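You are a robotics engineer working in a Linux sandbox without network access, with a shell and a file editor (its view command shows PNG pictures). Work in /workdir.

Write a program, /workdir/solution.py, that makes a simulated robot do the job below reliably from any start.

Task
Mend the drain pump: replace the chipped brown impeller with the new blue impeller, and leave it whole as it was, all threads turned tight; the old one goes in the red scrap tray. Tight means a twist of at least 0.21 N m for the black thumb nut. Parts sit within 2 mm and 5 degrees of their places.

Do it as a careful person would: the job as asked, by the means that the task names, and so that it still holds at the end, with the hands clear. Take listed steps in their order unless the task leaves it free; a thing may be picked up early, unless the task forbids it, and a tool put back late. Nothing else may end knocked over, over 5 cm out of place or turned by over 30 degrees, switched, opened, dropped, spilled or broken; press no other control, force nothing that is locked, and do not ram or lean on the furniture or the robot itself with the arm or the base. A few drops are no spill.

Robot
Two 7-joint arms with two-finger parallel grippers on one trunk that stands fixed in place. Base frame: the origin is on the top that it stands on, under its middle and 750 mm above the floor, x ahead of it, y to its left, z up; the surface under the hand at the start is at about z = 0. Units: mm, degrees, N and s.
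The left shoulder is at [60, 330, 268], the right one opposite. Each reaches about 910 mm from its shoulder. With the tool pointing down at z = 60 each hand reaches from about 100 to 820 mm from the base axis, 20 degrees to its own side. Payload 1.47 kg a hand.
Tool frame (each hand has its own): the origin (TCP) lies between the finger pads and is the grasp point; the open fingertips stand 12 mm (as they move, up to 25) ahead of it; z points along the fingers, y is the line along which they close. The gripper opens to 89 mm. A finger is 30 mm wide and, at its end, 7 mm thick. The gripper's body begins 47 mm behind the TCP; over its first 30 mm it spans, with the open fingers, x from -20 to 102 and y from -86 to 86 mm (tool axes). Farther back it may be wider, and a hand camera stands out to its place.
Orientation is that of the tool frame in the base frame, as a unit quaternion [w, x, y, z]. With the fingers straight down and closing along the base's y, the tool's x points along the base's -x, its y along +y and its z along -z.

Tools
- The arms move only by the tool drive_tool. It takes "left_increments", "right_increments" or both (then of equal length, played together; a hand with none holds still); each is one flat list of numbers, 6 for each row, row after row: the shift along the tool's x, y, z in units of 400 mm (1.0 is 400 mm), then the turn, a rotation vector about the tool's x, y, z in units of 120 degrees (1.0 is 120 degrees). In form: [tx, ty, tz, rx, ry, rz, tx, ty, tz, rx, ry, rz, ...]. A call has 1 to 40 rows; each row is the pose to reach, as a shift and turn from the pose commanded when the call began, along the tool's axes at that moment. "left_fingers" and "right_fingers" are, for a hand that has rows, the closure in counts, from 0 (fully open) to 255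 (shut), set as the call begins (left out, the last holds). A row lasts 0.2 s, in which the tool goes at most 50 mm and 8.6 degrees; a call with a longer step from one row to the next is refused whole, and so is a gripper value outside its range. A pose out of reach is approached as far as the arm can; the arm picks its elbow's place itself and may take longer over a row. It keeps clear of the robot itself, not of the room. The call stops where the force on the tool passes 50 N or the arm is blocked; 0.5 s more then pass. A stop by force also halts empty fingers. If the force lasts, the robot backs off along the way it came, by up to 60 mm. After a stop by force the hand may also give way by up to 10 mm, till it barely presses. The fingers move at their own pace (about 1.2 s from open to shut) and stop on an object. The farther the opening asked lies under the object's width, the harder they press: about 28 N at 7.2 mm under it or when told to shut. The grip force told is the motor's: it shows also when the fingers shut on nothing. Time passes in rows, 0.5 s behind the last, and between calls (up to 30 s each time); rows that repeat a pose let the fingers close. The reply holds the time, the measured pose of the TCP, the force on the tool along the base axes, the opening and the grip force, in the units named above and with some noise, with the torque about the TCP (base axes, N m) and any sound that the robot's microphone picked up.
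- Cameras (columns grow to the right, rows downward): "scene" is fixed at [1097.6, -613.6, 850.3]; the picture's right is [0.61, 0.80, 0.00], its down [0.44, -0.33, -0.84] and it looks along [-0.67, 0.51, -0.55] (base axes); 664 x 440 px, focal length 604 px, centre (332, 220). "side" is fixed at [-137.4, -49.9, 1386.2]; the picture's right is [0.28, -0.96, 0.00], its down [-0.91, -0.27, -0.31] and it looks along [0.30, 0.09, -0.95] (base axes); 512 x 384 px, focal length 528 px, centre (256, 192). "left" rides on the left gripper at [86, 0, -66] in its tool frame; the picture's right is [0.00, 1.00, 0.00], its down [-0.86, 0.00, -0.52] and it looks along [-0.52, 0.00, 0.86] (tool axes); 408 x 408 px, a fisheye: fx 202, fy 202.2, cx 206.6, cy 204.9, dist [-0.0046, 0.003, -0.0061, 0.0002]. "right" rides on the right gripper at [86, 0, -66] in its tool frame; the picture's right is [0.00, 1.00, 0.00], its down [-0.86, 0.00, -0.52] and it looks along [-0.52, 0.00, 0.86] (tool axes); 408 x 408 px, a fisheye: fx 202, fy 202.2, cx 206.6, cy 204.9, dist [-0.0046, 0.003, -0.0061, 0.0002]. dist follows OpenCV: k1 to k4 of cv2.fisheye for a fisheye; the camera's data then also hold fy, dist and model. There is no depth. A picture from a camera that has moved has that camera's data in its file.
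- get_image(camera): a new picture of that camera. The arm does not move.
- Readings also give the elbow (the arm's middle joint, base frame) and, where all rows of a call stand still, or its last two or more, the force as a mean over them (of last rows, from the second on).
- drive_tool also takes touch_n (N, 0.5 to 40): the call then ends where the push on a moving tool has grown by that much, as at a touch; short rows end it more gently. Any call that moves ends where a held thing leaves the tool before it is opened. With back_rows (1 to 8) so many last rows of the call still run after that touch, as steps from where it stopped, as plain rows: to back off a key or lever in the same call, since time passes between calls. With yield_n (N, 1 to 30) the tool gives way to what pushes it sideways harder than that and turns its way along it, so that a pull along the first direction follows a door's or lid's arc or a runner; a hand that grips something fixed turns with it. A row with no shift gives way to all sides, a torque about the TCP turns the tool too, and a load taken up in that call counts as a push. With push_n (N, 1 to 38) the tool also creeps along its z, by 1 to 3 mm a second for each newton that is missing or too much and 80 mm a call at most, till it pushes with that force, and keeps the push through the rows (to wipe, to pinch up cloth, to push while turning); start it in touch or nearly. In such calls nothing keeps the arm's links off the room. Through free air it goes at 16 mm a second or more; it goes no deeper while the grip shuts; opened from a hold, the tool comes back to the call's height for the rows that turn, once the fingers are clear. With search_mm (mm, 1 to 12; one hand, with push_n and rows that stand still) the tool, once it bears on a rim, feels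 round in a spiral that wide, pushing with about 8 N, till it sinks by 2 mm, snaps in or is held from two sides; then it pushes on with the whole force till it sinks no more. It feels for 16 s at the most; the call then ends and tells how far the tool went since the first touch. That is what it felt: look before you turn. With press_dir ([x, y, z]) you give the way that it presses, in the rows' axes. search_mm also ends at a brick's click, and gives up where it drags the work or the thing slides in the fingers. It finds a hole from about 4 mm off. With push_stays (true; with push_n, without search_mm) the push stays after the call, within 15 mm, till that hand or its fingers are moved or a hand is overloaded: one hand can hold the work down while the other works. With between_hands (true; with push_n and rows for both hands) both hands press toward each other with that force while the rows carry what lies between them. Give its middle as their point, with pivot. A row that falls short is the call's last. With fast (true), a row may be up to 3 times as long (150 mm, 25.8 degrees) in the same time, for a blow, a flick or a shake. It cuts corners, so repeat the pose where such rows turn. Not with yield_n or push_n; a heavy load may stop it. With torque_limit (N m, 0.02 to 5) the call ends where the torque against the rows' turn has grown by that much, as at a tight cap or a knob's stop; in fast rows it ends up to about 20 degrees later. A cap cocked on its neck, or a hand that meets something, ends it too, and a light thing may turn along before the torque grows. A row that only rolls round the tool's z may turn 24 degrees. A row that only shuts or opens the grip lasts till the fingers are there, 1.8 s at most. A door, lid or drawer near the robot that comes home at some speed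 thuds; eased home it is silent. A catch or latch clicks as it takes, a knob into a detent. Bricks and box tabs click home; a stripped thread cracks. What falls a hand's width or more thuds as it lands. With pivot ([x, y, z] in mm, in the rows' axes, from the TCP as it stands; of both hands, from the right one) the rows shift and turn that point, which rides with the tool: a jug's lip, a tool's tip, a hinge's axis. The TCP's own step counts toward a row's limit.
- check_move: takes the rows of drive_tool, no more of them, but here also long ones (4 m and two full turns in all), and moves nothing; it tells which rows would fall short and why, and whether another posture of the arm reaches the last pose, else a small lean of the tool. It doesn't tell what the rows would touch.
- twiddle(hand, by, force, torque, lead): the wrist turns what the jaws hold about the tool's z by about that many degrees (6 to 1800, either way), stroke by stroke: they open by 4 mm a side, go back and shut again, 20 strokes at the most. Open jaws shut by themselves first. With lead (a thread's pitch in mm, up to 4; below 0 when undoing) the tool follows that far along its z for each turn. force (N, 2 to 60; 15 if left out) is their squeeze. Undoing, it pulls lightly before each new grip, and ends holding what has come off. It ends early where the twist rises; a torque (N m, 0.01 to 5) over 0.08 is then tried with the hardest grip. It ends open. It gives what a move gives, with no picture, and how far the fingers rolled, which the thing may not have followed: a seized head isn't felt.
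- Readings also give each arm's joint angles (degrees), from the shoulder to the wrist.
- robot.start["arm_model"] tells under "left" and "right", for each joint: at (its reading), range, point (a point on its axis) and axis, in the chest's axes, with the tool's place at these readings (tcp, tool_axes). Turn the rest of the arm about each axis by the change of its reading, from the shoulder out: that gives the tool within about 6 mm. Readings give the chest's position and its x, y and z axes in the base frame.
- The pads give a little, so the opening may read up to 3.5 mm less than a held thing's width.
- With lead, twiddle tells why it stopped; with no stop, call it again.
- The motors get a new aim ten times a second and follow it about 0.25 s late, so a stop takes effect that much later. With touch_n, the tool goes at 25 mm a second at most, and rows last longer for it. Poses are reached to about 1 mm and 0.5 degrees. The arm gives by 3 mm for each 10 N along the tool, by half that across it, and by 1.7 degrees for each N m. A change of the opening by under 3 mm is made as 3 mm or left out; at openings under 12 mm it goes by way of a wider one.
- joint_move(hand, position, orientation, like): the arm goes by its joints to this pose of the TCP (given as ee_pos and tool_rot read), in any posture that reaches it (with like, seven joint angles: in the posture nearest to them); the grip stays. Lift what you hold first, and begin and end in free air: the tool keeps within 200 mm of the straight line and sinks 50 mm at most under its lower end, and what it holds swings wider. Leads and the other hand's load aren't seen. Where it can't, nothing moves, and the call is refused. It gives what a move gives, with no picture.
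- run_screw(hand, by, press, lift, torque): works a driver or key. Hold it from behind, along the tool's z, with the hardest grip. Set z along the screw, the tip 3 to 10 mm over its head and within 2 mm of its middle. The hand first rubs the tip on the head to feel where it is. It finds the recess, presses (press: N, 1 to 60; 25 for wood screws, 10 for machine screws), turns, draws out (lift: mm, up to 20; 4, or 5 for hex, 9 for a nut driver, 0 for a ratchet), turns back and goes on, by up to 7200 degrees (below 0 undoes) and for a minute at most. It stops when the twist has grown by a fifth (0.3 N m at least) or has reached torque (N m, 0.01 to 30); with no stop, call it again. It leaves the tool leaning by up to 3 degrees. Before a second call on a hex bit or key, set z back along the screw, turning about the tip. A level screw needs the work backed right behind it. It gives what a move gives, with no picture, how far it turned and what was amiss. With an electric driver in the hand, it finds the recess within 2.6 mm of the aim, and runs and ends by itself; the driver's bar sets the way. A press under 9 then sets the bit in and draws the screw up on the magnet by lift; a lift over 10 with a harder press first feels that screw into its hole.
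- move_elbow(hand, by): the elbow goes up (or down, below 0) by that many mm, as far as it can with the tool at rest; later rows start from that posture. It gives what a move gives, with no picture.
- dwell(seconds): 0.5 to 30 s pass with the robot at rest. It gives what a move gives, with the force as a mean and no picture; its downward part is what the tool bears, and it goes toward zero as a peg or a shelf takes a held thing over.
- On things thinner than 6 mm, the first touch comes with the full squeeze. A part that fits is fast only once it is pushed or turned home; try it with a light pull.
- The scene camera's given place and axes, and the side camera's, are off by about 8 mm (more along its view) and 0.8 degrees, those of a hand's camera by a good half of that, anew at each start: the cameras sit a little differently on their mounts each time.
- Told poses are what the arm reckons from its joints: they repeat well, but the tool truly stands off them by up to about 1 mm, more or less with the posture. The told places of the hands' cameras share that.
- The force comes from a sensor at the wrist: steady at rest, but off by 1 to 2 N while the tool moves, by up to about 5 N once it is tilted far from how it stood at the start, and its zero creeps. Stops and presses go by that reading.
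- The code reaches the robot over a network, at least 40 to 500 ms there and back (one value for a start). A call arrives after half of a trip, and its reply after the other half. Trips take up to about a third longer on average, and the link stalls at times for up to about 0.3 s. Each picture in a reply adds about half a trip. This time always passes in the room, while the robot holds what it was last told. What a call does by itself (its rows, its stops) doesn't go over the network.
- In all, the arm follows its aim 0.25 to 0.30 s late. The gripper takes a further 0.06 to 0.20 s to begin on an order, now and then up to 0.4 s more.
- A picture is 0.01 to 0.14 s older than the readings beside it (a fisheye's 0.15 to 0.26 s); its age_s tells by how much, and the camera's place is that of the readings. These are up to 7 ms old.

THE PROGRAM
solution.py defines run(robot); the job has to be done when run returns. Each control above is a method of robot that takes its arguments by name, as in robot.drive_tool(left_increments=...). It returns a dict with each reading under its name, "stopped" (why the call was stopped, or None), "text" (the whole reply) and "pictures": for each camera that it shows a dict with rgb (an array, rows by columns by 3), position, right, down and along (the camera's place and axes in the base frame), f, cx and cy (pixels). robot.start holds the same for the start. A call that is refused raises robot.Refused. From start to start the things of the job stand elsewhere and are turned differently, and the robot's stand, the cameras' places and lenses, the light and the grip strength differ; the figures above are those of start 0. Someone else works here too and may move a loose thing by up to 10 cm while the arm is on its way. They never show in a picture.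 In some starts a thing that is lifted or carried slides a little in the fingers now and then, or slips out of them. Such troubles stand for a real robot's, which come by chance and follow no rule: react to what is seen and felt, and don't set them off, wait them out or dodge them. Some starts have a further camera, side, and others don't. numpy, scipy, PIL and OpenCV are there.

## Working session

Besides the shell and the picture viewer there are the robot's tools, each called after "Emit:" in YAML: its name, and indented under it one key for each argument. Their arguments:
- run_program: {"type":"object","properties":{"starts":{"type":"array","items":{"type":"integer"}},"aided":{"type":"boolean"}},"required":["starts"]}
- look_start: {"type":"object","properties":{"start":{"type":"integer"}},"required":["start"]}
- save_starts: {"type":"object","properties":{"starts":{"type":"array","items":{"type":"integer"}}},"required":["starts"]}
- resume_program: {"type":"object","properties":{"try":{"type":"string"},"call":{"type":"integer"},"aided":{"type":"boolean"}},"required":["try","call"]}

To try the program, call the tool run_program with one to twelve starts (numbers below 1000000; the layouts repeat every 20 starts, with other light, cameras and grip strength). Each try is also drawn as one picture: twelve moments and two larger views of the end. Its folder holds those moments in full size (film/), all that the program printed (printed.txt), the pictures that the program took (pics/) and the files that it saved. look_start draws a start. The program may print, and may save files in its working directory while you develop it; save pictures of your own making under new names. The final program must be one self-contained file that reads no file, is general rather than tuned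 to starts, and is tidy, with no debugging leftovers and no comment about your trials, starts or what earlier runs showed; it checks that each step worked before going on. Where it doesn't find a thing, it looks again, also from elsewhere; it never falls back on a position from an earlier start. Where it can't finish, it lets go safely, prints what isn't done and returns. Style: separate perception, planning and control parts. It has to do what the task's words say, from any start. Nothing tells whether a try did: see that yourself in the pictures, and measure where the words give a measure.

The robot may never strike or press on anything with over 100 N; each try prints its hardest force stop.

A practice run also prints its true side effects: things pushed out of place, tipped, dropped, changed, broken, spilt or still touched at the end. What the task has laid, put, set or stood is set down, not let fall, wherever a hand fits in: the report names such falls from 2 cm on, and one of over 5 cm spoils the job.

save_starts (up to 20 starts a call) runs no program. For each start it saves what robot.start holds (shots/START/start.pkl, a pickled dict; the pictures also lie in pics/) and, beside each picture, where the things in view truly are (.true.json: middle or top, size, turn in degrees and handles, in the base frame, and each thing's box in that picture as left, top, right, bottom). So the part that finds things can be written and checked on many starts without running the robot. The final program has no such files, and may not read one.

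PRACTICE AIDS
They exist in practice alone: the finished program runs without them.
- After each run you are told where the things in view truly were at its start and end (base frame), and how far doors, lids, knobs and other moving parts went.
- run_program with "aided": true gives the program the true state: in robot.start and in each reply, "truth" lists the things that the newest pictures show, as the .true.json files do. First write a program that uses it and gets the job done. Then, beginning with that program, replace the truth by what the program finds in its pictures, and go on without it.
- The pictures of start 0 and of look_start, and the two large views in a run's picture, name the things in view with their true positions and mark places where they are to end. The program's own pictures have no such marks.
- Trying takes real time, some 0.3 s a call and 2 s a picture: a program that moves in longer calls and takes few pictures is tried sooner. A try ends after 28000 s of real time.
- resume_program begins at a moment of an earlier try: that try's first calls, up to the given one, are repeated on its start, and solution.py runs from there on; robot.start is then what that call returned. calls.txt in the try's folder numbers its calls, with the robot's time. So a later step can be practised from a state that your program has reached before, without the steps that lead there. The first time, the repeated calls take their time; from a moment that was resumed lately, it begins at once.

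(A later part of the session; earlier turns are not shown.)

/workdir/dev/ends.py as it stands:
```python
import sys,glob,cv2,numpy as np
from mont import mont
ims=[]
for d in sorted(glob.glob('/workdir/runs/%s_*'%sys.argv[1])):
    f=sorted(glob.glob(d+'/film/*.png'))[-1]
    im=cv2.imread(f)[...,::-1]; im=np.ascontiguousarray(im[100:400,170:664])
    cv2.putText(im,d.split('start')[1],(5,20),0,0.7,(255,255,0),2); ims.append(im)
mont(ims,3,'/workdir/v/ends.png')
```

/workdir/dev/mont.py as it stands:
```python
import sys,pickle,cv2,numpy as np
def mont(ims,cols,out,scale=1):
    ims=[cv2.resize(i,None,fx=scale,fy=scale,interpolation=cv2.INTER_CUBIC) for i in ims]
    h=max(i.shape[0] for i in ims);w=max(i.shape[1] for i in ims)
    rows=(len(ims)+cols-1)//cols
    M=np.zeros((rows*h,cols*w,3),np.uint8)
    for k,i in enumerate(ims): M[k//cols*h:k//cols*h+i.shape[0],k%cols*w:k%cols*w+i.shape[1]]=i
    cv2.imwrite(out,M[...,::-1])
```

```bash
cd /workdir; cat src/g_job.py
```

```text
# =============================================================================
# Control: looking for things
# =============================================================================

SURVEY_SPOTS = ((300, -110), (300, 130), (250, -200), (260, 210), (380, 0))
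SURVEY_Z, WIDE_HEIGHT, PUMP_HOVER_Z = 310.0, 210.0, 152.0
UNCALIBRATED_SLACK = 12


class Lookout:
    """Moves the camera about and keeps the scene up to date."""

    def __init__(self, hand, scene):
        self.hand, self.scene = hand, scene
        self.has_bearings, self.misses = False, 0

    def survey(self):
        """Find the pump, the board and the tray from above; gives the views."""
        scene, views = self.scene, []
        yaws = yaw_of(scene.pump) + span(-30, 30, 6) if self.has_bearings else range(0, 360, 6)
        for x, y in SURVEY_SPOTS:
            views.append(self.hand.look_from(pointing_down(x, y, SURVEY_Z, 0)))
            if len(views) > 1 and self.map_table(views, find_pump(views, scene.pump_shape(), yaws)):
                break
        if scene.pump is None or scene.board is None or scene.tray is None:
            raise Setback("the pump, the board or the tray is not to be seen")
        return views

    def map_table(self, views, pump):
        """Note what the views show; tells whether they show all."""
        slack = 0 if self.has_bearings else UNCALIBRATED_SLACK
        found = {"pump": pump,
                 "board": find_rectangle(views, BOARD, "wood", SURE_MATCH, slack),
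                 "tray": find_rectangle(views, TRAY, "red", GOOD_MATCH, slack)}
        for name, pose in {**found, "leaflet": find_leaflet(views)}.items():
            if pose is not None:
                setattr(self.scene, name, pose)
        self.scene.note_open_table(views)
        return all(pose is not None for pose in found.values())

    def get_bearings(self):
        """Survey the table, then find on the pump how the camera sits on the hand."""
        hand, scene, shape = self.hand, self.scene, self.scene.pump_shape()
        hand.mount[:], scene.pump = 0, None
        wide = self.survey()
        reachable = (tool for tool in calibration_poses(scene, hand.skin()) if hand.can_reach(tool))
        close = [hand.look_from(tool) for tool in islice(reachable, 4)]
        usable = [view for view in wide if follow_pump(view, shape, scene.pump) is not None]
        if len(close) < 3:
            raise Setback("the hand can't look at the pump from enough sides")
        pump = calibrate(usable + close, shape, scene.pump)
        if min(agreement([view], shape, pump) for view in close) < CLEAR_MATCH:
            raise Setback("the views of the pump don't agree")
        self.has_bearings, scene.open_table[:] = True, False
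        self.map_table(wide + close, pump)

    def look_at(self, spot, height, part=None):
        """Two views of a spot, from another side after each miss; none if it is out of reach."""
        options = viewpoints(self.scene, part, spot, height, self.hand.skin())
        first = 2 * self.misses % max(1, len(options))
        tools = self.hand.first_in_reach(options[first:] + options[:first], list)
        return [self.hand.look_from(tool) for tool in tools or ()]

    def update_pump(self, view, without):
        pose = follow_pump(view, self.scene.pump_shape(without), self.scene.pump)
        if pose is None:
            raise Setback("the pump didn't show where it stood")
        self.scene.pump = pose

    def update_tray(self):
        for height in (90, WIDE_HEIGHT):
            views = self.look_at(apply(self.scene.tray, 15 * Z), height)
            pose = find_rectangle(views, TRAY, "red", GOOD_MATCH)
            if pose is not None:
                self.scene.tray = pose
                return
        self.misses += 1
        raise Setback("the tray didn't show where it stood")

    def likely_spots(self, part):
        """Where to look for a loose part: where it was, then wherever its colour shows."""
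        scene, kind = self.scene, part.kind
        if part.pose is not None:
            part.trace = scene.middle_of(part)
            yield part.trace
        seat = (scene.pump @ part.seat)[:3, 3]
        trace = scene.board[:3, 3] if part.trace is None else part.trace
        if np.linalg.norm(trace[:2] - seat[:2]) < 30:
            yield np.r_[seat[:2], kind.peg_z + kind.middle]
        centres = [trace] + [pose[:3, 3] for pose in (scene.pump, scene.board, scene.tray)]
        for centre in spread(centres, 120, 4):
            views = self.look_at(np.r_[centre[:2], 20], WIDE_HEIGHT, part)
            scene.note_open_table(views)
            views = [scene.around(view, part) for view in views]
            yield from sight_part(views, scene, part, centre, 280)

    def locate(self, part):
        """Find a loose part, which may have fallen onto its pegs; gives the close views.

        A doubtful sighting stands only if the part shows no better elsewhere.
        """
        scene, visited, sightings = self.scene, [], []
        for spot in self.likely_spots(part):
            if any(np.linalg.norm(spot - other) < 15 for other in visited):
                continue
            visited.append(spot)
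            views = self.look_at(spot, 57 + part.kind.bulk, part)
            part.pose = None
            if views and np.linalg.norm(spot[:2] - (scene.pump @ part.seat)[:2, 3]) < 20:
                lift = find_fallen_on_pegs(views, scene, part)
                if lift is not None:
                    part.mounted, part.lift = True, lift
                    return views
            views = [scene.around(view, part) for view in views]
            pose = find_part(views, scene, part, spot, 50)
            if pose is not None:
                sightings.append((certainty(views, scene, part.kind, pose), pose, views))
                if sightings[-1][0] >= GOOD_MATCH:
                    break
        else:
            self.misses += 1
        if not sightings:
            raise Setback(f"the {part.kind.name} is not to be seen")
        _, part.pose, views = max(sightings, key=lambda sighting: sighting[0])
        return views

    def confirm(self, part, views):
        """From where the hand is, see that a loose part still lies as in the earlier views."""
        pose = follow_part([*views, self.scene.around(self.hand.look(), part)], self.scene, part)
        if pose is None:
            self.misses += 1
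            raise Setback(f"the {part.kind.name} no longer lies where it was seen")
        part.pose = pose

    def inspect(self, part, grips=None):
        """From above a mounted part, see the pump and how high the part sits on it.

        Gives the tool pose that takes the part.
        """
        hand, scene, kind = self.hand, self.scene, part.kind

        def poses_of(grip):
            tool = scene.pose_of(part) @ inverse(grip)
            return shift(z=max(HOVER, PUMP_HOVER_Z - tool[2, 3])) @ tool, tool

        grips = grips or grips_on_pump(scene, part, usual_grips(kind))
        for first in range(0, len(grips), max(1, len(grips) // 3)):
            grip = hand.choose(grips[first:], poses_of, f"the {kind.name}")
            hand.travel(poses_of(grip)[0], kind.width + SPARE_OPENING)
            view = hand.look()
            self.update_pump(view.behind(kind.shape, scene.pose_of(part)), without=part)
            lift = find_on_pegs(view, scene, part, scene.pump)
            if lift is not None:
                part.lift = lift
                return poses_of(grip)[1]
        part.trace, part.mounted = scene.middle_of(part), False
        raise Setback(f"the {kind.name} is not on its place")


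# =============================================================================
# Control: the job
# =============================================================================

ATTEMPTS = 10
THREAD_PITCH, TIGHTENING_TORQUE = 1.0, 0.32


class Job:
    def __init__(self, robot):
        readings = dict(robot.start)
        self.scene = Scene()
        self.holder = Holder(robot, readings)
        self.hand = Worker(robot, readings, self.scene, self.holder)
        self.lookout = Lookout(self.hand, self.scene)
        self.failed_picks, self.holds_tried = [], 0

    def steps(self):
        scene = self.scene
        first, second = scene.nuts
        return [("make room for the left arm", self.make_room),
                ("find the pump, the board and the tray", self.lookout.get_bearings),
                ("find the blue impeller", self.lookout.locate, scene.new),
                ("take off the first thumb nut", self.set_aside, first),
                ("take off the second thumb nut", self.set_aside, second),
                ("take off the cover", self.set_aside, scene.cover),
                ("put the brown impeller in the scrap tray", self.scrap, scene.old),
                ("fit the blue impeller", self.install, scene.new),
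                ("put the cover back", self.install, scene.cover),
                ("screw on the first thumb nut", self.install, first),
                ("screw on the second thumb nut", self.install, second),
                ("check that the first thumb nut is still tight", self.install, first)]

    def run(self):
        steps = self.steps()
        while steps and self.persevere(*steps[0]):
            steps.pop(0)
        self.persevere("take the hands clear", self.withdraw)
        undone = "; ".join(step[0] for step in steps)
        print(f"Not done: {undone}." if undone else "The pump is mended.")

    def persevere(self, name, action, *arguments):
        self.lookout.misses = 0
        for attempt in range(ATTEMPTS):
            try:
                if attempt:
                    self.recover()
                action(*arguments)
                return True
            except Setback as setback:
                print(f"Trying to {name}: {setback}.")
        return False

    def recover(self):
        """After a setback: get the hands clear of the work and empty, and look round anew."""
        hand = self.hand
        if hand.feel(hand.aim @ shift(z=-50), 12, step=5) and hand.part:
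            self.leave(mounted=False)
        if self.lookout.has_bearings:
            self.clear_hands()
            if hand.part:
                self.park()
                hand.stand_by()
            self.lookout.survey()

    def make_room(self):
        self.holder.make_room()
        self.hand.travel(pointing_down(*STAND_BY, 0))
        self.holder.rest()

    def clear_hands(self):
        self.holder.ease_off()
        self.hand.stand_by()
        self.holder.stow()

    def withdraw(self):
        if self.hand.part:
            self.recover()
        self.clear_hands()

    # Taking parts off, up and aside

    def set_aside(self, part):
        if not part.mounted:
            self.lookout.locate(part)
        if part.mounted or self.scene.at_pump(self.scene.middle_of(part)):
            self.take(part)
            self.park()
            self.lookout.locate(part)

    def scrap(self, part):
        if not part.mounted:
            self.lookout.locate(part)
        if not self.lies_in_tray(part):
            self.take(part)
            self.lookout.update_tray()
            self.set_down(tray_places(self.scene, part.kind, self.hand.grip, self.hand.width))
            self.lookout.locate(part)
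        if not self.lies_in_tray(part):
            raise Setback(f"the {part.kind.name} doesn't lie in the tray")
        self.clear_hands()

    def lies_in_tray(self, part):
        middle = self.scene.middle_of(part)
        return within(self.scene.tray, 52, 42, middle) and middle[2] < 30

    def take(self, part):
        if not part.mounted:
            self.pick_up(part)
        elif part.kind is THUMB_NUT:
            self.unscrew(part)
        elif part.kind is PUMP_COVER:
            self.lift_off(part)
        else:
            self.pull_off(part)

    def unscrew(self, nut):
        hand = self.hand
        for _ in range(10):
            hand.reach_down(self.lookout.inspect(nut))
            hand.twiddle(by=-1800, force=30, lead=-THREAD_PITCH, torque=0.8)
            if abs(hand.opening - nut.kind.width) < 4:
                hand.note_hold(nut, grip_of(nut.kind, 0))
                self.draw_off(20, mounted=True)
                return
            hand.back_off(25)
        raise Setback("the thumb nut doesn't come off")

    def lift_off(self, part):
        self.hand.reach_down(self.lookout.inspect(part))
        self.hand.grasp(part, part.kind.width)
        self.draw_off(part.kind.peg_z + 8 - self.hand.held_pose[2, 3], mounted=True)

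    def pull_off(self, impeller):
        hand, holder, scene = self.hand, self.holder, self.scene
        self.lookout.inspect(impeller)
        hand.stand_by()
        options = holds(scene)[self.holds_tried % 5:][:5]
        self.holds_tried += 2
        tool, grip = next((hold for hold in options if holder.get_ready(hold[0])), (None, None))
        if tool is None:
            raise Setback("the right hand can't get at the pump")
        hand.stand_by(wrist_roll(scene.pump @ inverse(grip)))
        holder.bear_down(tool)
        hand.reach_down(self.lookout.inspect(impeller, [grip]))
        hand.grasp(impeller, impeller.kind.width)
        if not hand.strain(1, SHAFT_Z - DECK_Z + 2):
            self.leave(mounted=True)
            raise Setback("the impeller doesn't come off its shaft")
        self.draw_off(20, mounted=True)
        self.clear_hands()

    def draw_off(self, distance, mounted):
        """Draw the held part out along the fingers, making sure that it comes freely."""
        hand, kind = self.hand, self.hand.part.kind
        if hand.feel(hand.aim @ shift(z=-distance), 10, step=4):
            self.leave(mounted)
            raise Setback(f"the {kind.name} doesn't come away freely")

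    def leave(self, mounted):
        """Let go of a part that is stuck, where it is."""
        part = self.hand.part
        part.pose, part.mounted = self.hand.let_go(), mounted

    def pick_up(self, part, views=()):
        """Take a loose part. Tells whether it is then held fit to go on the pump."""
        hand, scene, kind = self.hand, self.scene, part.kind

        def poses_of(option):
            tool = part.pose @ inverse(option[0])
            return tool @ shift(z=-HOVER), tool

        def untried(option):
            tool = poses_of(option)[1]
            return all(max(difference(tool, failed)) > 15 for failed in self.failed_picks)

        fit_grips = [(grip, kind.width) for grip in grips_on_table(scene, part)[:12]]
        options = chain(fit_grips, any_grips(scene, part, righting=part is not scene.old))
        option = hand.choose(filter(untried, options), poses_of, f"the {kind.name}")
        hand.travel(poses_of(option)[0], option[1] + SPARE_OPENING)
        self.failed_picks.append(poses_of(option)[1])
        self.lookout.confirm(part, views)
        hand.reach_down(poses_of(option)[1])
        hand.grasp(part, option[1])
        hand.measure_grip(may_have_slid=False)
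        self.draw_off(15 if tilt_of(hand.aim) > 165 else HOVER, mounted=False)
        self.failed_picks.pop()
        return any(option is fit for fit in fit_grips)

    def park(self):
        hand = self.hand
        self.set_down(parking_places(self.scene, hand.part.kind, hand.grip, hand.width))

    def set_down(self, places):
        hand, part = self.hand, self.hand.part
        over = shift(z=LONGEST_SLIDE + 12)
        tool = hand.choose(places, lambda tool: (over @ tool, tool), "a place to put it down")
        hand.travel(over @ tool)
        touched = hand.feel(shift(z=-12) @ tool, TOUCH_FORCE)
        if not touched or (hand.pose - tool)[2, 3] > LONGEST_SLIDE:
            self.scene.no_parking[cells(apply(tool, hand.skin()[hand.skin()[:, 2] > 0]))] = True
            raise Setback(f"the {part.kind.name} didn't come to rest at the height of the ground")
        hand.let_go()
        part.pose = tool @ hand.grip

    # Putting parts on

    def fetch(self, part):
        """Get a loose part into the hand, first setting it upright and clear if need be."""
        for _ in range(5):
            views = self.lookout.locate(part)
            if part.mounted or self.pick_up(part, views):
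                return
            self.park()
        raise Setback(f"the {part.kind.name} won't be set upright")

    def install(self, part):
        if not part.mounted:
            self.fetch(part)
        if not part.mounted:
            self.offer(part)
        if part.kind is THUMB_NUT:
            self.screw_down(part)
        elif part.kind is NEW_IMPELLER:
            self.press_home(part)
        self.lookout.inspect(part)
        if part.lift > part.kind.seated:
            self.take(part)
            raise Setback(f"the {part.kind.name} stood {part.lift:.1f} mm above its seat")

    def offer(self, part):
        """Bring the held part over its pegs, put it onto them and let go."""
        hand, scene, kind = self.hand, self.scene, part.kind

        def tool_at(z, grip):
            return scene.pump @ shift(z=z - part.seat[2, 3]) @ part.seat @ inverse(grip)

        def poses_of(grip):
            return tool_at(STUD_Z + LONGEST_SLIDE + 5, grip), tool_at(kind.on_z, grip)

        grips = grips_on_pump(scene, part, alike_grips(kind, hand.grip))
        if grips and not hand.can_reach(*poses_of(grips[0])):
            hand.stand_by(wrist_roll(poses_of(grips[0])[0]))
        hand.grip = hand.choose(grips, poses_of, f"the place of the {kind.name}")
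        hand.travel(poses_of(hand.grip)[0])
        self.lookout.update_pump(hand.measure_grip(may_have_slid=True), without=part)
        if hand.feel(tool_at(kind.peg_z + 6, hand.grip), TOUCH_FORCE, step=5):
            raise Setback(f"the {kind.name} met something above its place")
        self.lookout.update_pump(hand.measure_grip(may_have_slid=True), without=part)
        hand.settle(tool_at(kind.peg_z + 4, hand.grip))

        hand.feel(shift(z=part.seat[2, 3] - 4 - hand.held_pose[2, 3]) @ hand.aim, kind.push, step=1)
        for search in ({}, {"search_mm": 3}):
            if hand.held_pose[2, 3] > kind.on_z:
                hand.push(kind.push + 2, **search)
        if hand.held_pose[2, 3] > kind.on_z:
            raise Setback(f"the {kind.name} didn't go onto its place")
        part.lift = max(0, hand.let_go()[2, 3] - part.seat[2, 3])
        part.mounted = True

    def press_home(self, impeller):
        """Press the impeller down on its shaft with the shut fingertips."""
        hand = self.hand
        tool = self.lookout.inspect(impeller)
        hand.set_fingers(0)
        tool = shift(z=DECK_Z + IMPELLER_HEIGHT + fingertip_reach(0) - tool[2, 3]) @ tool
        hand.settle(shift(z=impeller.lift + 8) @ tool)
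        if not hand.feel(shift(z=-8) @ tool, TOUCH_FORCE):
            raise Setback("the fingertips didn't meet the impeller")
        hand.strain(-1, SHAFT_Z - DECK_Z + 5)
        hand.back_off(30)

    def screw_down(self, nut):
        hand = self.hand
        for _ in range(10):
            hand.reach_down(self.lookout.inspect(nut))
            stopped = hand.twiddle(by=1800, force=20, lead=THREAD_PITCH, torque=TIGHTENING_TORQUE)
            hand.back_off(25)
            if "torque asked for" in stopped:
                return
        self.take(nut)
        raise Setback("the thumb nut doesn't come tight")


def run(robot):
    Job(robot).run()
```

```bash
cd /workdir; cat build.sh; cp solution.py /tmp/before.py; ./build.sh; cmp solution.py /tmp/before.py && echo same; nproc; cd dev; (time OMP_NUM_THREADS=1 timeout 550 python3 t30.py) 2>&1 | tail -40
```

```text
#!/bin/bash
# build.sh            -> final solution.py
# build.sh dev [x.py] -> with the dev wrapper (and an extra experiment)
cd /workdir
cat src/[a-h]_*.py > solution.py
if [ "$1" = dev ]; then cat dev/wrap.py >> solution.py; [ -n "$2" ] && cat "$2" >> solution.py; fi
python -m py_compile solution.py && wc -l solution.py
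2237 solution.py
same
2
168
('022_start112', 55, 'follow', 'thumb nut', 'None 0.2s', '[160.6 97.6 0.0] y-4.3 t0.0', 0)
('022_start112', 60, 'follow', 'thumb nut', 'None 0.2s', '[160.3 97.3 0.0] y5.8 t0.0', 0)
('022_start112', 65, 'follow', 'thumb nut', 'None 0.2s', '[160.3 97.6 0.0] y1.1 t0.0', 0)
('022_start112', 70, 'follow', 'thumb nut', 'None 0.2s', '[160.6 97.2 0.0] y8.7 t0.0', 0)
('022_start112', 75, 'follow', 'thumb nut', 'None 0.2s', '[160.5 97.6 0.0] y-0.1 t0.0', 0)
('022_start112', 80, 'follow', 'thumb nut', 'None 0.2s', '[160.4 97.0 0.0] y-4.7 t0.0', 0)
('022_start90', 46, 'follow', 'thumb nut', 'None 0.2s', 'None', None)

real	1m18.726s
user	2m15.435s
sys	0m0.796s
```

Emit:
run_program:
  starts: [159,160,161,162,163,164,165,166,167,168,169,170]
  aided: false

```text
start 159: the program ran to its end; ended at 1190 s after 324 calls; force stops 0; side effects: none; picture: runs/026_start159/film.png
truly, at the start (base frame, mm): pump motor middle [268.0, -219.0, 59.0], turned -102.0 degrees; new blue impeller middle [250.0, 58.0, 18.0], turned 51.0 degrees; pump cover middle [255.0, -213.0, 98.0], turned -102.0 degrees; black thumb nut middle [280.0, -162.0, 114.0], turned -102.0 degrees; black thumb nut middle [257.0, -270.0, 114.0], turned -102.0 degrees; scrap top [262.0, 251.0, 4.0], turned -87.0 degrees; drain pump leaflet middle [548.0, 88.0, 133.0], turned -87.0 degrees; pump parts board middle [265.0, 56.0, 4.0], turned -84.0 degrees; bagged beige trousers middle [352.0, -573.0, 29.0], turned -103.0 degrees; open laundry bag middle [365.0, -577.0, 21.0]; folded sarong middle [353.0, -574.0, 9.0], turned -103.0 degrees; perfume spray bottle middle [629.0, -307.0, 29.0], turned 173.0 degrees; perfume bottle trigger middle [662.0, -238.0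, 29.0], turned to -0.0 degrees (shut 0.0, open 16.0); red scrap tray middle [262.0, 251.0, 15.0], turned -87.0 degrees; paper slip middle [624.0, -470.0, 1.0], its own corners [[616.0, -429.0, 0.0], [588.0, -493.0, 0.0], [632.0, -512.0, 0.0], [660.0, -448.0, 0.0]], 100% lying open
truly, at the end (base frame, mm): pump motor middle [268.0, -218.0, 59.0], turned -103.0 degrees; new blue impeller middle [268.0, -219.0, 82.0], turned 77.0 degrees; pump cover middle [256.0, -213.0, 98.0], turned -103.0 degrees; black thumb nut middle [280.0, -162.0, 114.0], turned -124.0 degrees; black thumb nut middle [256.0, -269.0, 114.0], turned -37.0 degrees; scrap top [262.0, 251.0, 4.0], turned -87.0 degrees; drain pump leaflet middle [548.0, 88.0, 133.0], turned -87.0 degrees; pump parts board middle [265.0, 56.0, 4.0], turned -84.0 degrees; red scrap tray middle [262.0, 251.0, 15.0], turned -87.0 degrees; bagged beige trousers middle [352.0, -573.0, 29.0], turned -103.0 degrees; open laundry bag middle [365.0, -577.0, 21.0]; folded sarong middle [353.0, -574.0, 9.0], turned -103.0 degrees
truly, parts that move: perfume bottle trigger turns from 0 (shut) to 16 (open) degrees: -0 at the start, -0 to -0 on the way, -0 at the end
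The pump is mended.

start 160: the program ran to its end; ended at 1275 s after 382 calls; force stops 0; side effects: none; picture: runs/026_start160/film.png
truly, at the start (base frame, mm): pump motor middle [260.0, -136.0, 59.0], turned -94.0 degrees; new blue impeller middle [274.0, 43.0, 18.0], turned 172.0 degrees; pump cover middle [246.0, -132.0, 98.0], turned -94.0 degrees; black thumb nut middle [263.0, -78.0, 114.0], turned -94.0 degrees; black thumb nut middle [256.0, -187.0, 114.0], turned -94.0 degrees; chipped brown impeller middle [260.0, -136.0, 82.0], turned -94.0 degrees; scrap top [259.0, 316.0, 4.0], turned -79.0 degrees; drain pump leaflet middle [560.0, 100.0, 133.0], turned -90.0 degrees; pump parts board middle [258.0, 82.0, 4.0], turned -78.0 degrees; perfume spray bottle middle [629.0, -257.0, 29.0], turned 173.0 degrees; red scrap tray middle [259.0, 316.0, 15.0], turned -79.0 degrees; bagged beige trousers middle [352.0, -523.0, 29.0], turned -103.0 degrees; open laundry bag middle [365.0, -527.0, 21.0]; folded sarong middle [353.0, -524.0, 9.0], turned -103.0 degrees; paper slip middle [624.0, -420.0, 1.0], its own corners [[616.0, -379.0, 0.0], [588.0, -443.0, 0.0], [632.0, -462.0, 0.0], [660.0, -398.0, 0.0]], 100% lying open
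truly, at the end (base frame, mm): pump motor middle [260.0, -135.0, 59.0], turned -94.0 degrees; new blue impeller middle [260.0, -135.0, 82.0], turned -94.0 degrees; pump cover middle [246.0, -131.0, 98.0], turned -94.0 degrees; black thumb nut middle [264.0, -77.0, 114.0], turned -133.0 degrees; black thumb nut middle [256.0, -187.0, 114.0], turned 179.0 degrees; chipped brown impeller middle [259.0, 315.0, 14.0], turned -165.0 degrees; scrap top [259.0, 316.0, 4.0], turned -79.0 degrees; drain pump leaflet middle [560.0, 100.0, 133.0], turned -90.0 degrees; pump parts board middle [258.0, 82.0, 4.0], turned -78.0 degrees; red scrap tray middle [259.0, 316.0, 15.0], turned -79.0 degrees; bagged beige trousers middle [352.0, -523.0, 29.0], turned -103.0 degrees; open laundry bag middle [365.0, -527.0, 21.0]; folded sarong middle [353.0, -524.0, 9.0], turned -103.0 degrees
truly, parts that move: perfume bottle trigger turns from 0 (shut) to 16 (open) degrees: -0 at the start, -0 to -0 on the way, -0 at the end
Trying to screw on the first thumb nut: the thumb nut slipped out of the fingers.
The pump is mended.

start 161: the program ran to its end; ended at 1158 s after 351 calls; force stops 0; side effects: none; picture: runs/026_start161/film.png
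truly, at the start (base frame, mm): pump motor middle [218.0, -201.0, 59.0], turned -35.0 degrees; new blue impeller middle [242.0, 74.0, 18.0], turned 22.0 degrees; pump cover middle [208.0, -210.0, 98.0], turned -35.0 degrees; black thumb nut middle [170.0, -168.0, 114.0], turned -35.0 degrees; black thumb nut middle [260.0, -230.0, 114.0], turned -35.0 degrees; chipped brown impeller middle [218.0, -201.0, 82.0], turned -35.0 degrees; scrap top [267.0, 269.0, 4.0], turned -86.0 degrees; bagged beige trousers middle [352.0, -573.0, 29.0], turned -103.0 degrees; open laundry bag middle [365.0, -577.0, 21.0]; folded sarong middle [353.0, -574.0, 9.0], turned -103.0 degrees; pump parts board middle [299.0, 49.0, 4.0], turned -80.0 degrees; drain pump leaflet middle [550.0, 90.0, 133.0], turned -90.0 degrees; paper slip middle [624.0, -470.0, 1.0], its own corners [[616.0, -429.0, 0.0], [588.0, -493.0, 0.0], [632.0, -512.0, 0.0], [660.0, -448.0, 0.0]], 100% lying open
truly, at the end (base frame, mm): pump motor middle [218.0, -201.0, 59.0], turned -35.0 degrees; new blue impeller middle [218.0, -201.0, 82.0], turned -35.0 degrees; pump cover middle [207.0, -211.0, 98.0], turned -35.0 degrees; black thumb nut middle [170.0, -168.0, 114.0], turned -86.0 degrees; black thumb nut middle [260.0, -231.0, 114.0], turned -81.0 degrees; chipped brown impeller middle [267.0, 268.0, 14.0], turned -135.0 degrees; scrap top [267.0, 269.0, 4.0], turned -86.0 degrees; drain pump leaflet middle [550.0, 90.0, 133.0], turned -90.0 degrees; pump parts board middle [299.0, 49.0, 4.0], turned -80.0 degrees; red scrap tray middle [267.0, 269.0, 15.0], turned -86.0 degrees; bagged beige trousers middle [352.0, -573.0, 29.0], turned -103.0 degrees; open laundry bag middle [365.0, -577.0, 21.0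]; folded sarong middle [353.0, -574.0, 9.0], turned -103.0 degrees
truly, parts that move: perfume bottle trigger turns from 0 (shut) to 16 (open) degrees: -0 at the start, -0 to -0 on the way, -0 at the end
The pump is mended.

start 162: the program ran to its end; ended at 1308 s after 392 calls; force stops 0; side effects: none; picture: runs/026_start162/film.png
truly, at the start (base frame, mm): pump motor middle [288.0, -138.0, 59.0], turned -45.0 degrees; new blue impeller middle [334.0, 47.0, 18.0], turned -136.0 degrees; pump cover middle [276.0, -146.0, 98.0], turned -45.0 degrees; black thumb nut middle [247.0, -97.0, 114.0], turned -45.0 degrees; black thumb nut middle [325.0, -175.0, 114.0], turned -45.0 degrees; chipped brown impeller middle [288.0, -138.0, 82.0], turned -45.0 degrees; scrap top [256.0, 318.0, 4.0], turned -88.0 degrees; drain pump leaflet middle [546.0, 103.0, 133.0], turned -87.0 degrees; pump parts board middle [302.0, 93.0, 4.0], turned -100.0 degrees
truly, at the end (base frame, mm): pump motor middle [288.0, -138.0, 59.0], turned -45.0 degrees; new blue impeller middle [288.0, -138.0, 82.0], turned 135.0 degrees; pump cover middle [276.0, -145.0, 98.0], turned -46.0 degrees; black thumb nut middle [247.0, -96.0, 114.0], turned 147.0 degrees; black thumb nut middle [325.0, -175.0, 114.0], turned -146.0 degrees; chipped brown impeller middle [276.0, 319.0, 14.0], turned -180.0 degrees; scrap top [256.0, 318.0, 4.0], turned -88.0 degrees; drain pump leaflet middle [546.0, 103.0, 133.0], turned -87.0 degrees; pump parts board middle [302.0, 93.0, 4.0], turned -100.0 degrees; red scrap tray middle [256.0, 318.0, 15.0], turned -88.0 degrees; bagged beige trousers middle [352.0, -523.0, 29.0], turned -103.0 degrees; open laundry bag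 middle [365.0, -527.0, 21.0]; folded sarong middle [353.0, -524.0, 9.0], turned -103.0 degrees
truly, parts that move: perfume bottle trigger turns from 0 (shut) to 16 (open) degrees: -0 at the start, -0 to -0 on the way, -0 at the end
Trying to put the brown impeller in the scrap tray: joint_move was refused: it found no way there; nothing moved.
The pump is mended.

start 163: the program ran to its end; ended at 1190 s after 339 calls; force stops 0; side effects: none; picture: runs/026_start163/film.png
truly, at the start (base frame, mm): pump motor middle [328.0, -230.0, 59.0], turned -144.0 degrees; new blue impeller middle [250.0, 26.0, 18.0], turned 130.0 degrees; pump cover middle [323.0, -217.0, 98.0], turned -144.0 degrees; black thumb nut middle [375.0, -196.0, 114.0], turned -144.0 degrees; black thumb nut middle [286.0, -260.0, 114.0], turned -144.0 degrees; scrap top [262.0, 258.0, 4.0], turned -78.0 degrees; bagged beige trousers middle [352.0, -573.0, 29.0], turned -103.0 degrees; open laundry bag middle [365.0, -577.0, 21.0]; folded sarong middle [353.0, -574.0, 9.0], turned -103.0 degrees; paper slip middle [624.0, -470.0, 1.0], its own corners [[616.0, -429.0, 0.0], [588.0, -493.0, 0.0], [632.0, -512.0, 0.0], [660.0, -448.0, 0.0]], 100% lying open; perfume spray bottle middle [629.0, -307.0, 29.0], turned 173.0 degrees; pump parts board middle [246.0, 22.0, 4.0], turned -82.0 degrees; drain pump leaflet middle [564.0, 76.0, 133.0], turned -90.0 degrees; folded sweater middle [811.0, -583.0, 129.0], turned -97.0 degrees; perfume bottle trigger middle [662.0, -238.0, 29.0], turned to -0.0 degrees (shut 0.0, open 16.0); folded shirt middle [820.0, -558.0, 101.0], turned -92.0 degrees
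truly, at the end (base frame, mm): pump motor middle [328.0, -229.0, 59.0], turned -144.0 degrees; new blue impeller middle [328.0, -230.0, 82.0], turned 126.0 degrees; pump cover middle [323.0, -217.0, 98.0], turned -144.0 degrees; black thumb nut middle [375.0, -195.0, 114.0], turned -180.0 degrees; black thumb nut middle [286.0, -260.0, 114.0], turned 176.0 degrees; chipped brown impeller middle [261.0, 258.0, 14.0], turned 45.0 degrees; scrap top [262.0, 258.0, 4.0], turned -78.0 degrees; drain pump leaflet middle [564.0, 76.0, 133.0], turned -90.0 degrees; red scrap tray middle [262.0, 258.0, 15.0], turned -78.0 degrees; pump parts board middle [246.0, 22.0, 4.0], turned -82.0 degrees; bagged beige trousers middle [352.0, -573.0, 29.0], turned -103.0 degrees; open laundry bag middle [365.0, -577.0, 21.0]; folded sarong middle [353.0, -574.0, 9.0], turned -103.0 degrees
truly, parts that move: perfume bottle trigger turns from 0 (shut) to 16 (open) degrees: -0 at the start, -0 to -0 on the way, -0 at the end
The pump is mended.

start 164: the program ran to its end; ended at 1207 s after 336 calls; force stops 0; side effects: none; picture: runs/026_start164/film.png
truly, at the start (base frame, mm): pump motor middle [225.0, -263.0, 59.0], turned -98.0 degrees; new blue impeller middle [189.0, -5.0, 18.0], turned 91.0 degrees; pump cover middle [212.0, -258.0, 98.0], turned -98.0 degrees; black thumb nut middle [232.0, -206.0, 114.0], turned -98.0 degrees; black thumb nut middle [218.0, -315.0, 114.0], turned -98.0 degrees; scrap top [261.0, 214.0, 4.0], turned -85.0 degrees; bagged beige trousers middle [352.0, -573.0, 29.0], turned -103.0 degrees; open laundry bag middle [365.0, -577.0, 21.0]; folded sarong middle [353.0, -574.0, 9.0], turned -103.0 degrees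; pump parts board middle [279.0, 26.0, 4.0], turned -98.0 degrees; drain pump leaflet middle [552.0, 69.0, 133.0], turned -94.0 degrees; paper slip middle [624.0, -470.0, 1.0], its own corners [[616.0, -429.0, 0.0], [588.0, -493.0, 0.0], [632.0, -512.0, 0.0], [660.0, -448.0, 0.0]], 100% lying open
truly, at the end (base frame, mm): pump motor middle [225.0, -263.0, 59.0], turned -98.0 degrees; new blue impeller middle [225.0, -263.0, 82.0], turned 172.0 degrees; pump cover middle [212.0, -259.0, 98.0], turned -98.0 degrees; black thumb nut middle [233.0, -206.0, 114.0], turned -116.0 degrees; black thumb nut middle [218.0, -315.0, 114.0], turned -64.0 degrees; chipped brown impeller middle [262.0, 212.0, 14.0], turned -135.0 degrees; scrap top [261.0, 214.0, 4.0], turned -85.0 degrees; drain pump leaflet middle [552.0, 69.0, 133.0], turned -94.0 degrees; red scrap tray middle [261.0, 214.0, 15.0], turned -85.0 degrees; pump parts board middle [279.0, 26.0, 4.0], turned -98.0 degrees; bagged beige trousers middle [352.0, -573.0, 29.0], turned -103.0 degrees; open laundry bag middle [366.0, -577.0, 21.0]; folded sarong middle [353.0, -574.0, 9.0], turned -103.0 degrees
truly, parts that move: perfume bottle trigger turns from 0 (shut) to 16 (open) degrees: -0 at the start, -0 to -0 on the way, -0 at the end
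The pump is mended.

start 165: the program ran to its end; ended at 1206 s after 383 calls; force stops 0; side effects: none; picture: runs/026_start165/film.png
truly, at the start (base frame, mm): pump motor middle [246.0, -156.0, 59.0], turned -26.0 degrees; new blue impeller middle [292.0, 130.0, 18.0], turned -112.0 degrees; pump cover middle [238.0, -167.0, 98.0], turned -26.0 degrees; black thumb nut middle [194.0, -131.0, 114.0], turned -26.0 degrees; black thumb nut middle [293.0, -179.0, 114.0], turned -26.0 degrees; chipped brown impeller middle [246.0, -156.0, 82.0], turned -26.0 degrees; scrap top [317.0, 304.0, 4.0], turned -107.0 degrees; pump parts board middle [348.0, 104.0, 4.0], turned -85.0 degrees; drain pump leaflet middle [597.0, 123.0, 133.0], turned -94.0 degrees; red scrap tray middle [317.0, 304.0, 15.0], turned -107.0 degrees
truly, at the end (base frame, mm): pump motor middle [247.0, -156.0, 59.0], turned -25.0 degrees; new blue impeller middle [247.0, -156.0, 82.0], turned 155.0 degrees; pump cover middle [239.0, -166.0, 98.0], turned -25.0 degrees; black thumb nut middle [195.0, -131.0, 114.0], turned -109.0 degrees; black thumb nut middle [294.0, -178.0, 114.0], turned -52.0 degrees; chipped brown impeller middle [317.0, 304.0, 14.0], turned -149.0 degrees; scrap top [317.0, 304.0, 4.0], turned -107.0 degrees; pump parts board middle [348.0, 104.0, 4.0], turned -85.0 degrees; drain pump leaflet middle [597.0, 123.0, 133.0], turned -94.0 degrees; red scrap tray middle [317.0, 304.0, 15.0], turned -107.0 degrees; bagged beige trousers middle [402.0, -523.0, 29.0], turned -103.0 degrees; open laundry bag middle [415.0, -527.0, 21.0]; folded sarong middle [403.0, -524.0, 9.0], turned -103.0 degrees
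truly, parts that move: perfume bottle trigger turns from 0 (shut) to 16 (open) degrees: -0 at the start, -0 to -0 on the way, -0 at the end
Trying to fit the blue impeller: the blue impeller slipped out of the fingers.
The pump is mended.

start 166: the program ran to its end; ended at 1340 s after 367 calls; force stops 0; side effects: none; picture: runs/026_start166/film.png
truly, at the start (base frame, mm): pump motor middle [223.0, -248.0, 59.0], turned -73.0 degrees; new blue impeller middle [325.0, -33.0, 18.0], turned 151.0 degrees; pump cover middle [209.0, -249.0, 98.0], turned -73.0 degrees; black thumb nut middle [206.0, -193.0, 114.0], turned -73.0 degrees; black thumb nut middle [238.0, -298.0, 114.0], turned -73.0 degrees; chipped brown impeller middle [223.0, -248.0, 82.0], turned -73.0 degrees; scrap top [264.0, 251.0, 4.0], turned -91.0 degrees; drain pump leaflet middle [541.0, 107.0, 133.0], turned -93.0 degrees; bagged beige trousers middle [352.0, -573.0, 29.0], turned -103.0 degrees; open laundry bag middle [365.0, -577.0, 21.0]; pump parts board middle [301.0, 29.0, 4.0], turned -100.0 degrees; folded sarong middle [353.0, -574.0, 9.0], turned -103.0 degrees; perfume spray bottle middle [629.0, -307.0, 29.0], turned 173.0 degrees; perfume bottle trigger middle [662.0, -238.0, 29.0], turned to -0.0 degrees (shut 0.0, open 16.0); paper slip middle [624.0, -470.0, 1.0], its own corners [[616.0, -428.0, 0.0], [588.0, -493.0, 0.0], [632.0, -512.0, 0.0], [660.0, -448.0, 0.0]], 100% lying open
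truly, at the end (base frame, mm): pump motor middle [223.0, -248.0, 59.0], turned -74.0 degrees; new blue impeller middle [223.0, -248.0, 82.0], turned 16.0 degrees; pump cover middle [209.0, -249.0, 98.0], turned -74.0 degrees; black thumb nut middle [206.0, -192.0, 114.0], turned 168.0 degrees; black thumb nut middle [237.0, -298.0, 114.0], turned 166.0 degrees; chipped brown impeller middle [264.0, 251.0, 14.0], turned -60.0 degrees; scrap top [264.0, 251.0, 4.0], turned -91.0 degrees; drain pump leaflet middle [541.0, 107.0, 133.0], turned -93.0 degrees; pump parts board middle [301.0, 29.0, 4.0], turned -100.0 degrees; red scrap tray middle [264.0, 251.0, 15.0], turned -91.0 degrees; bagged beige trousers middle [352.0, -573.0, 29.0], turned -103.0 degrees; open laundry bag middle [365.0, -577.0, 21.0]; folded sarong middle [353.0, -574.0, 9.0], turned -103.0 degrees
truly, parts that move: perfume bottle trigger turns from 0 (shut) to 16 (open) degrees: -0 at the start, -0 to -0 on the way, -0 at the end
Trying to put the brown impeller in the scrap tray: the brown impeller slipped out of the fingers.
The pump is mended.

start 167: the program ran to its end; ended at 1216 s after 330 calls; force stops 0; side effects: none; picture: runs/026_start167/film.png
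truly, at the start (base frame, mm): pump motor middle [179.0, -165.0, 59.0], turned -89.0 degrees; new blue impeller middle [200.0, 4.0, 18.0], turned 159.0 degrees; pump cover middle [166.0, -163.0, 98.0], turned -89.0 degrees; black thumb nut middle [178.0, -107.0, 114.0], turned -89.0 degrees; black thumb nut middle [180.0, -217.0, 114.0], turned -89.0 degrees; chipped brown impeller middle [179.0, -165.0, 82.0], turned -89.0 degrees; scrap top [208.0, 242.0, 4.0], turned -95.0 degrees; drain pump leaflet middle [490.0, 93.0, 133.0], turned -88.0 degrees; perfume spray bottle middle [579.0, -307.0, 29.0], turned 173.0 degrees; bagged beige trousers middle [302.0, -573.0, 29.0], turned -103.0 degrees; open laundry bag middle [315.0, -577.0, 21.0]; paper slip middle [574.0, -470.0, 1.0], its own corners [[566.0, -428.0, 0.0], [538.0, -493.0, 0.0], [582.0, -512.0, 0.0], [610.0, -448.0, 0.0]], 100% lying open; folded sarong middle [303.0, -574.0, 9.0], turned -103.0 degrees; perfume bottle trigger middle [612.0, -238.0, 29.0], turned to -0.0 degrees (shut 0.0, open 16.0); pump parts board middle [212.0, 53.0, 4.0], turned -87.0 degrees; folded sweater middle [761.0, -582.0, 129.0], turned -97.0 degrees
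truly, at the end (base frame, mm): pump motor middle [179.0, -165.0, 59.0], turned -89.0 degrees; new blue impeller middle [179.0, -165.0, 82.0], turned 91.0 degrees; pump cover middle [165.0, -162.0, 98.0], turned -89.0 degrees; black thumb nut middle [178.0, -107.0, 114.0], turned -156.0 degrees; black thumb nut middle [180.0, -217.0, 114.0], turned 158.0 degrees; chipped brown impeller middle [227.0, 240.0, 14.0], turned -180.0 degrees; scrap top [208.0, 242.0, 4.0], turned -95.0 degrees; drain pump leaflet middle [490.0, 93.0, 133.0], turned -88.0 degrees; pump parts board middle [212.0, 53.0, 4.0], turned -87.0 degrees; bagged beige trousers middle [302.0, -573.0, 29.0], turned -103.0 degrees; red scrap tray middle [208.0, 242.0, 15.0], turned -95.0 degrees; open laundry bag middle [315.0, -577.0, 21.0]; folded sarong middle [303.0, -574.0, 9.0], turned -103.0 degrees
truly, parts that move: perfume bottle trigger turns from 0 (shut) to 16 (open) degrees: -0 at the start, -0 to -0 on the way, -0 at the end
The pump is mended.

start 168: the program ran to its end; ended at 1437 s after 352 calls; force stops 0; side effects: none; picture: runs/026_start168/film.png
truly, at the start (base frame, mm): pump motor middle [162.0, -151.0, 59.0], turned -141.0 degrees; new blue impeller middle [213.0, 33.0, 18.0], turned 53.0 degrees; pump cover middle [155.0, -139.0, 98.0], turned -141.0 degrees; black thumb nut middle [207.0, -115.0, 114.0], turned -141.0 degrees; black thumb nut middle [121.0, -184.0, 114.0], turned -141.0 degrees; chipped brown impeller middle [162.0, -151.0, 82.0], turned -141.0 degrees; scrap top [217.0, 294.0, 4.0], turned -87.0 degrees; bagged beige trousers middle [302.0, -523.0, 29.0], turned -103.0 degrees; open laundry bag middle [315.0,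 -527.0, 21.0]; drain pump leaflet middle [504.0, 97.0, 133.0], turned -88.0 degrees; folded sarong middle [303.0, -524.0, 9.0], turned -103.0 degrees; perfume spray bottle middle [579.0, -257.0, 29.0], turned 173.0 degrees; paper slip middle [574.0, -420.0, 1.0], its own corners [[566.0, -379.0, 0.0], [538.0, -443.0, 0.0], [582.0, -462.0, 0.0], [610.0, -398.0, 0.0]], 100% lying open; perfume bottle trigger middle [612.0, -188.0, 29.0], turned to -0.0 degrees (shut 0.0, open 16.0); pump parts board middle [235.0, 107.0, 4.0], turned -87.0 degrees; folded sweater middle [761.0, -533.0, 129.0], turned -97.0 degrees
truly, at the end (base frame, mm): pump motor middle [161.0, -151.0, 59.0], turned -141.0 degrees; new blue impeller middle [161.0, -151.0, 82.0], turned 39.0 degrees; pump cover middle [156.0, -139.0, 98.0], turned -141.0 degrees; black thumb nut middle [206.0, -114.0, 114.0], turned 40.0 degrees; black thumb nut middle [121.0, -183.0, 114.0], turned -46.0 degrees; chipped brown impeller middle [238.0, 294.0, 14.0], turned 0.0 degrees; scrap top [217.0, 294.0, 4.0], turned -87.0 degrees; drain pump leaflet middle [504.0, 97.0, 133.0], turned -88.0 degrees; pump parts board middle [235.0, 107.0, 4.0], turned -87.0 degrees; red scrap tray middle [217.0, 294.0, 15.0], turned -87.0 degrees; bagged beige trousers middle [302.0, -523.0, 29.0], turned -103.0 degrees; open laundry bag middle [315.0, -527.0, 21.0]; folded sarong middle [303.0, -524.0, 9.0], turned -103.0 degrees
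truly, parts that move: perfume bottle trigger turns from 0 (shut) to 16 (open) degrees: -0 at the start, -0 to -0 on the way, -0 at the end
The pump is mended.

start 169: the program ran to its end; ended at 1140 s after 332 calls; force stops 0; side effects: none; picture: runs/026_start169/film.png
truly, at the start (base frame, mm): pump motor middle [337.0, -180.0, 59.0], turned -121.0 degrees; new blue impeller middle [293.0, 85.0, 18.0], turned -156.0 degrees; pump cover middle [327.0, -171.0, 98.0], turned -121.0 degrees; black thumb nut middle [367.0, -130.0, 114.0], turned -121.0 degrees; black thumb nut middle [310.0, -225.0, 114.0], turned -121.0 degrees; scrap top [298.0, 274.0, 4.0], turned -79.0 degrees; bagged beige trousers middle [402.0, -523.0, 29.0], turned -103.0 degrees; open laundry bag middle [415.0, -527.0, 21.0]; folded sarong middle [403.0, -524.0, 9.0], turned -103.0 degrees; pump parts board middle [335.0, 83.0, 4.0], turned -87.0 degrees; drain pump leaflet middle [609.0, 92.0, 133.0], turned -88.0 degrees; perfume spray bottle middle [679.0, -257.0, 29.0], turned 173.0 degrees; paper slip middle [674.0, -420.0, 1.0], its own corners [[666.0, -378.0, 0.0], [638.0, -443.0, 0.0], [682.0, -462.0, 0.0], [710.0, -398.0, 0.0]], 100% lying open; red scrap tray middle [298.0, 274.0, 15.0], turned -79.0 degrees; perfume bottle trigger middle [712.0, -188.0, 29.0], turned to -0.0 degrees (shut 0.0, open 16.0)
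truly, at the end (base frame, mm): pump motor middle [336.0, -180.0, 59.0], turned -121.0 degrees; new blue impeller middle [336.0, -180.0, 82.0], turned -121.0 degrees; pump cover middle [327.0, -171.0, 98.0], turned -121.0 degrees; black thumb nut middle [366.0, -130.0, 114.0], turned -179.0 degrees; black thumb nut middle [309.0, -224.0, 114.0], turned -49.0 degrees; chipped brown impeller middle [299.0, 274.0, 14.0], turned -135.0 degrees; scrap top [298.0, 274.0, 4.0], turned -79.0 degrees; pump parts board middle [335.0, 83.0, 4.0], turned -87.0 degrees; red scrap tray middle [298.0, 274.0, 15.0], turned -79.0 degrees; drain pump leaflet middle [609.0, 92.0, 133.0], turned -88.0 degrees; bagged beige trousers middle [402.0, -523.0, 29.0], turned -103.0 degrees; open laundry bag middle [415.0, -527.0, 21.0]; folded sarong middle [403.0, -524.0, 9.0], turned -103.0 degrees
truly, parts that move: perfume bottle trigger turns from 0 (shut) to 16 (open) degrees: -0 at the start, -0 to -0 on the way, -0 at the end
The pump is mended.

start 170: the program ran to its end; ended at 1160 s after 333 calls; force stops 0; side effects: none; picture: runs/026_start170/film.png
truly, at the start (base frame, mm): pump motor middle [334.0, -239.0, 59.0], turned -103.0 degrees; new blue impeller middle [258.0, 16.0, 18.0], turned -13.0 degrees; pump cover middle [322.0, -233.0, 98.0], turned -103.0 degrees; black thumb nut middle [347.0, -182.0, 114.0], turned -103.0 degrees; black thumb nut middle [323.0, -290.0, 114.0], turned -103.0 degrees; scrap top [249.0, 243.0, 4.0], turned -96.0 degrees; drain pump leaflet middle [544.0, 58.0, 133.0], turned -84.0 degrees; bagged beige trousers middle [352.0, -573.0, 29.0], turned -103.0 degrees; perfume spray bottle middle [629.0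, -307.0, 29.0], turned 173.0 degrees; open laundry bag middle [365.0, -577.0, 21.0]; folded sarong middle [353.0, -574.0, 9.0], turned -103.0 degrees; paper slip middle [624.0, -470.0, 1.0], its own corners [[616.0, -428.0, 0.0], [588.0, -493.0, 0.0], [632.0, -512.0, 0.0], [660.0, -448.0, 0.0]], 100% lying open; perfume bottle trigger middle [662.0, -238.0, 29.0], turned to -0.0 degrees (shut 0.0, open 16.0); pump parts board middle [261.0, 49.0, 4.0], turned -86.0 degrees
truly, at the end (base frame, mm): pump motor middle [334.0, -239.0, 59.0], turned -102.0 degrees; new blue impeller middle [334.0, -240.0, 82.0], turned 78.0 degrees; pump cover middle [322.0, -234.0, 98.0], turned -102.0 degrees; black thumb nut middle [346.0, -182.0, 114.0], turned -71.0 degrees; black thumb nut middle [323.0, -290.0, 114.0], turned -39.0 degrees; scrap top [249.0, 243.0, 4.0], turned -96.0 degrees; drain pump leaflet middle [544.0, 58.0, 133.0], turned -84.0 degrees; pump parts board middle [261.0, 49.0, 4.0], turned -86.0 degrees; red scrap tray middle [249.0, 243.0, 15.0], turned -96.0 degrees; bagged beige trousers middle [352.0, -573.0, 29.0], turned -103.0 degrees; open laundry bag middle [365.0, -577.0, 21.0]; folded sarong middle [353.0, -574.0, 9.0], turned -103.0 degrees
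truly, parts that move: perfume bottle trigger turns from 0 (shut) to 16 (open) degrees: -0 at the start, -0 to -0 on the way, -0 at the end
The pump is mended.
```

```bash
cd /workdir; cp solution.py solution_026_final.py; cp -r src src_026; cd dev; python3 ends.py 026; cd ..; for s in 159 170; do ls runs/026_start$s/pics | tr '\n' ' '; echo; ls runs/026_start$s/film; done
```

```text
000_left.json 000_left.png 000_right.json 000_right.png 000_scene.json 000_scene.png 000_side.json 000_side.png 008_left.json 008_left.png 011_left.json 011_left.png 015_left.json 015_left.png 019_left.json 019_left.png 022_left.json 022_left.png 026_left.json 026_left.png 030_left.json 030_left.png 032_left.json 032_left.png 036_left.json 036_left.png 038_left.json 038_left.png 042_left.json 042_left.png 049_left.json 049_left.png 057_left.json 057_left.png 071_left.json 071_left.png 073_left.json 073_left.png 076_left.json 076_left.png 084_left.json 084_left.png 091_left.json 091_left.png 104_left.json 104_left.png 106_left.json 106_left.png 109_left.json 109_left.png 121_left.json 121_left.png 123_left.json 123_left.png 127_left.json 127_left.png 140_left.json 140_left.png 159_left.json 159_left.png 161_left.json 161_left.png 169_left.json 169_left.png 171_left.json 171_left.png 176_left.json 176_left.png 178_left.json 178_left.png 182_left.json 182_left.png 185_left.json 185_left.png 191_left.json 191_left.png 193_left.json 193_left.png 202_left.json 202_left.png 220_left.json 220_left.png 223_left.json 223_left.png 225_left.json 225_left.png 229_left.json 229_left.png 232_left.json 232_left.png 237_left.json 237_left.png 239_left.json 239_left.png 246_left.json 246_left.png 249_left.json 249_left.png 251_left.json 251_left.png 255_left.json 255_left.png 259_left.json 259_left.png 265_left.json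 265_left.png 267_left.json 267_left.png 274_left.json 274_left.png 286_left.json 286_left.png 294_left.json 294_left.png 297_left.json 297_left.png 299_left.json 299_left.png 302_left.json 302_left.png 306_left.json 306_left.png 312_left.json 312_left.png 314_left.json 314_left.png 323_left.json 323_left.png 335_left.json 335_left.png 343_left.json 343_left.png 346_left.json 346_left.png 352_left.json 352_left.png 
00_0s.png
01_19s.png
02_41s.png
03_56s.png
04_139s.png
05_285s.png
06_441s.png
07_556s.png
08_655s.png
09_730s.png
10_948s.png
11_1190s.png
000_left.json 000_left.png 000_right.json 000_right.png 000_scene.json 000_scene.png 000_side.json 000_side.png 008_left.json 008_left.png 011_left.json 011_left.png 015_left.json 015_left.png 019_left.json 019_left.png 022_left.json 022_left.png 026_left.json 026_left.png 030_left.json 030_left.png 032_left.json 032_left.png 036_left.json 036_left.png 038_left.json 038_left.png 042_left.json 042_left.png 049_left.json 049_left.png 057_left.json 057_left.png 071_left.json 071_left.png 073_left.json 073_left.png 076_left.json 076_left.png 084_left.json 084_left.png 091_left.json 091_left.png 104_left.json 104_left.png 106_left.json 106_left.png 109_left.json 109_left.png 121_left.json 121_left.png 123_left.json 123_left.png 127_left.json 127_left.png 140_left.json 140_left.png 161_left.json 161_left.png 163_left.json 163_left.png 171_left.json 171_left.png 173_left.json 173_left.png 178_left.json 178_left.png 180_left.json 180_left.png 184_left.json 184_left.png 187_left.json 187_left.png 193_left.json 193_left.png 195_left.json 195_left.png 204_left.json 204_left.png 226_left.json 226_left.png 229_left.json 229_left.png 231_left.json 231_left.png 234_left.json 234_left.png 238_left.json 238_left.png 244_left.json 244_left.png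 246_left.json 246_left.png 253_left.json 253_left.png 256_left.json 256_left.png 258_left.json 258_left.png 261_left.json 261_left.png 266_left.json 266_left.png 272_left.json 272_left.png 274_left.json 274_left.png 282_left.json 282_left.png 293_left.json 293_left.png 301_left.json 301_left.png 304_left.json 304_left.png 306_left.json 306_left.png 309_left.json 309_left.png 313_left.json 313_left.png 319_left.json 319_left.png 321_left.json 321_left.png 328_left.json 328_left.png 343_left.json 343_left.png 351_left.json 351_left.png 354_left.json 354_left.png 360_left.json 360_left.png 
00_0s.png
01_18s.png
02_32s.png
03_53s.png
04_133s.png
05_277s.png
06_431s.png
07_544s.png
08_642s.png
09_752s.png
10_923s.png
11_1160s.png
```

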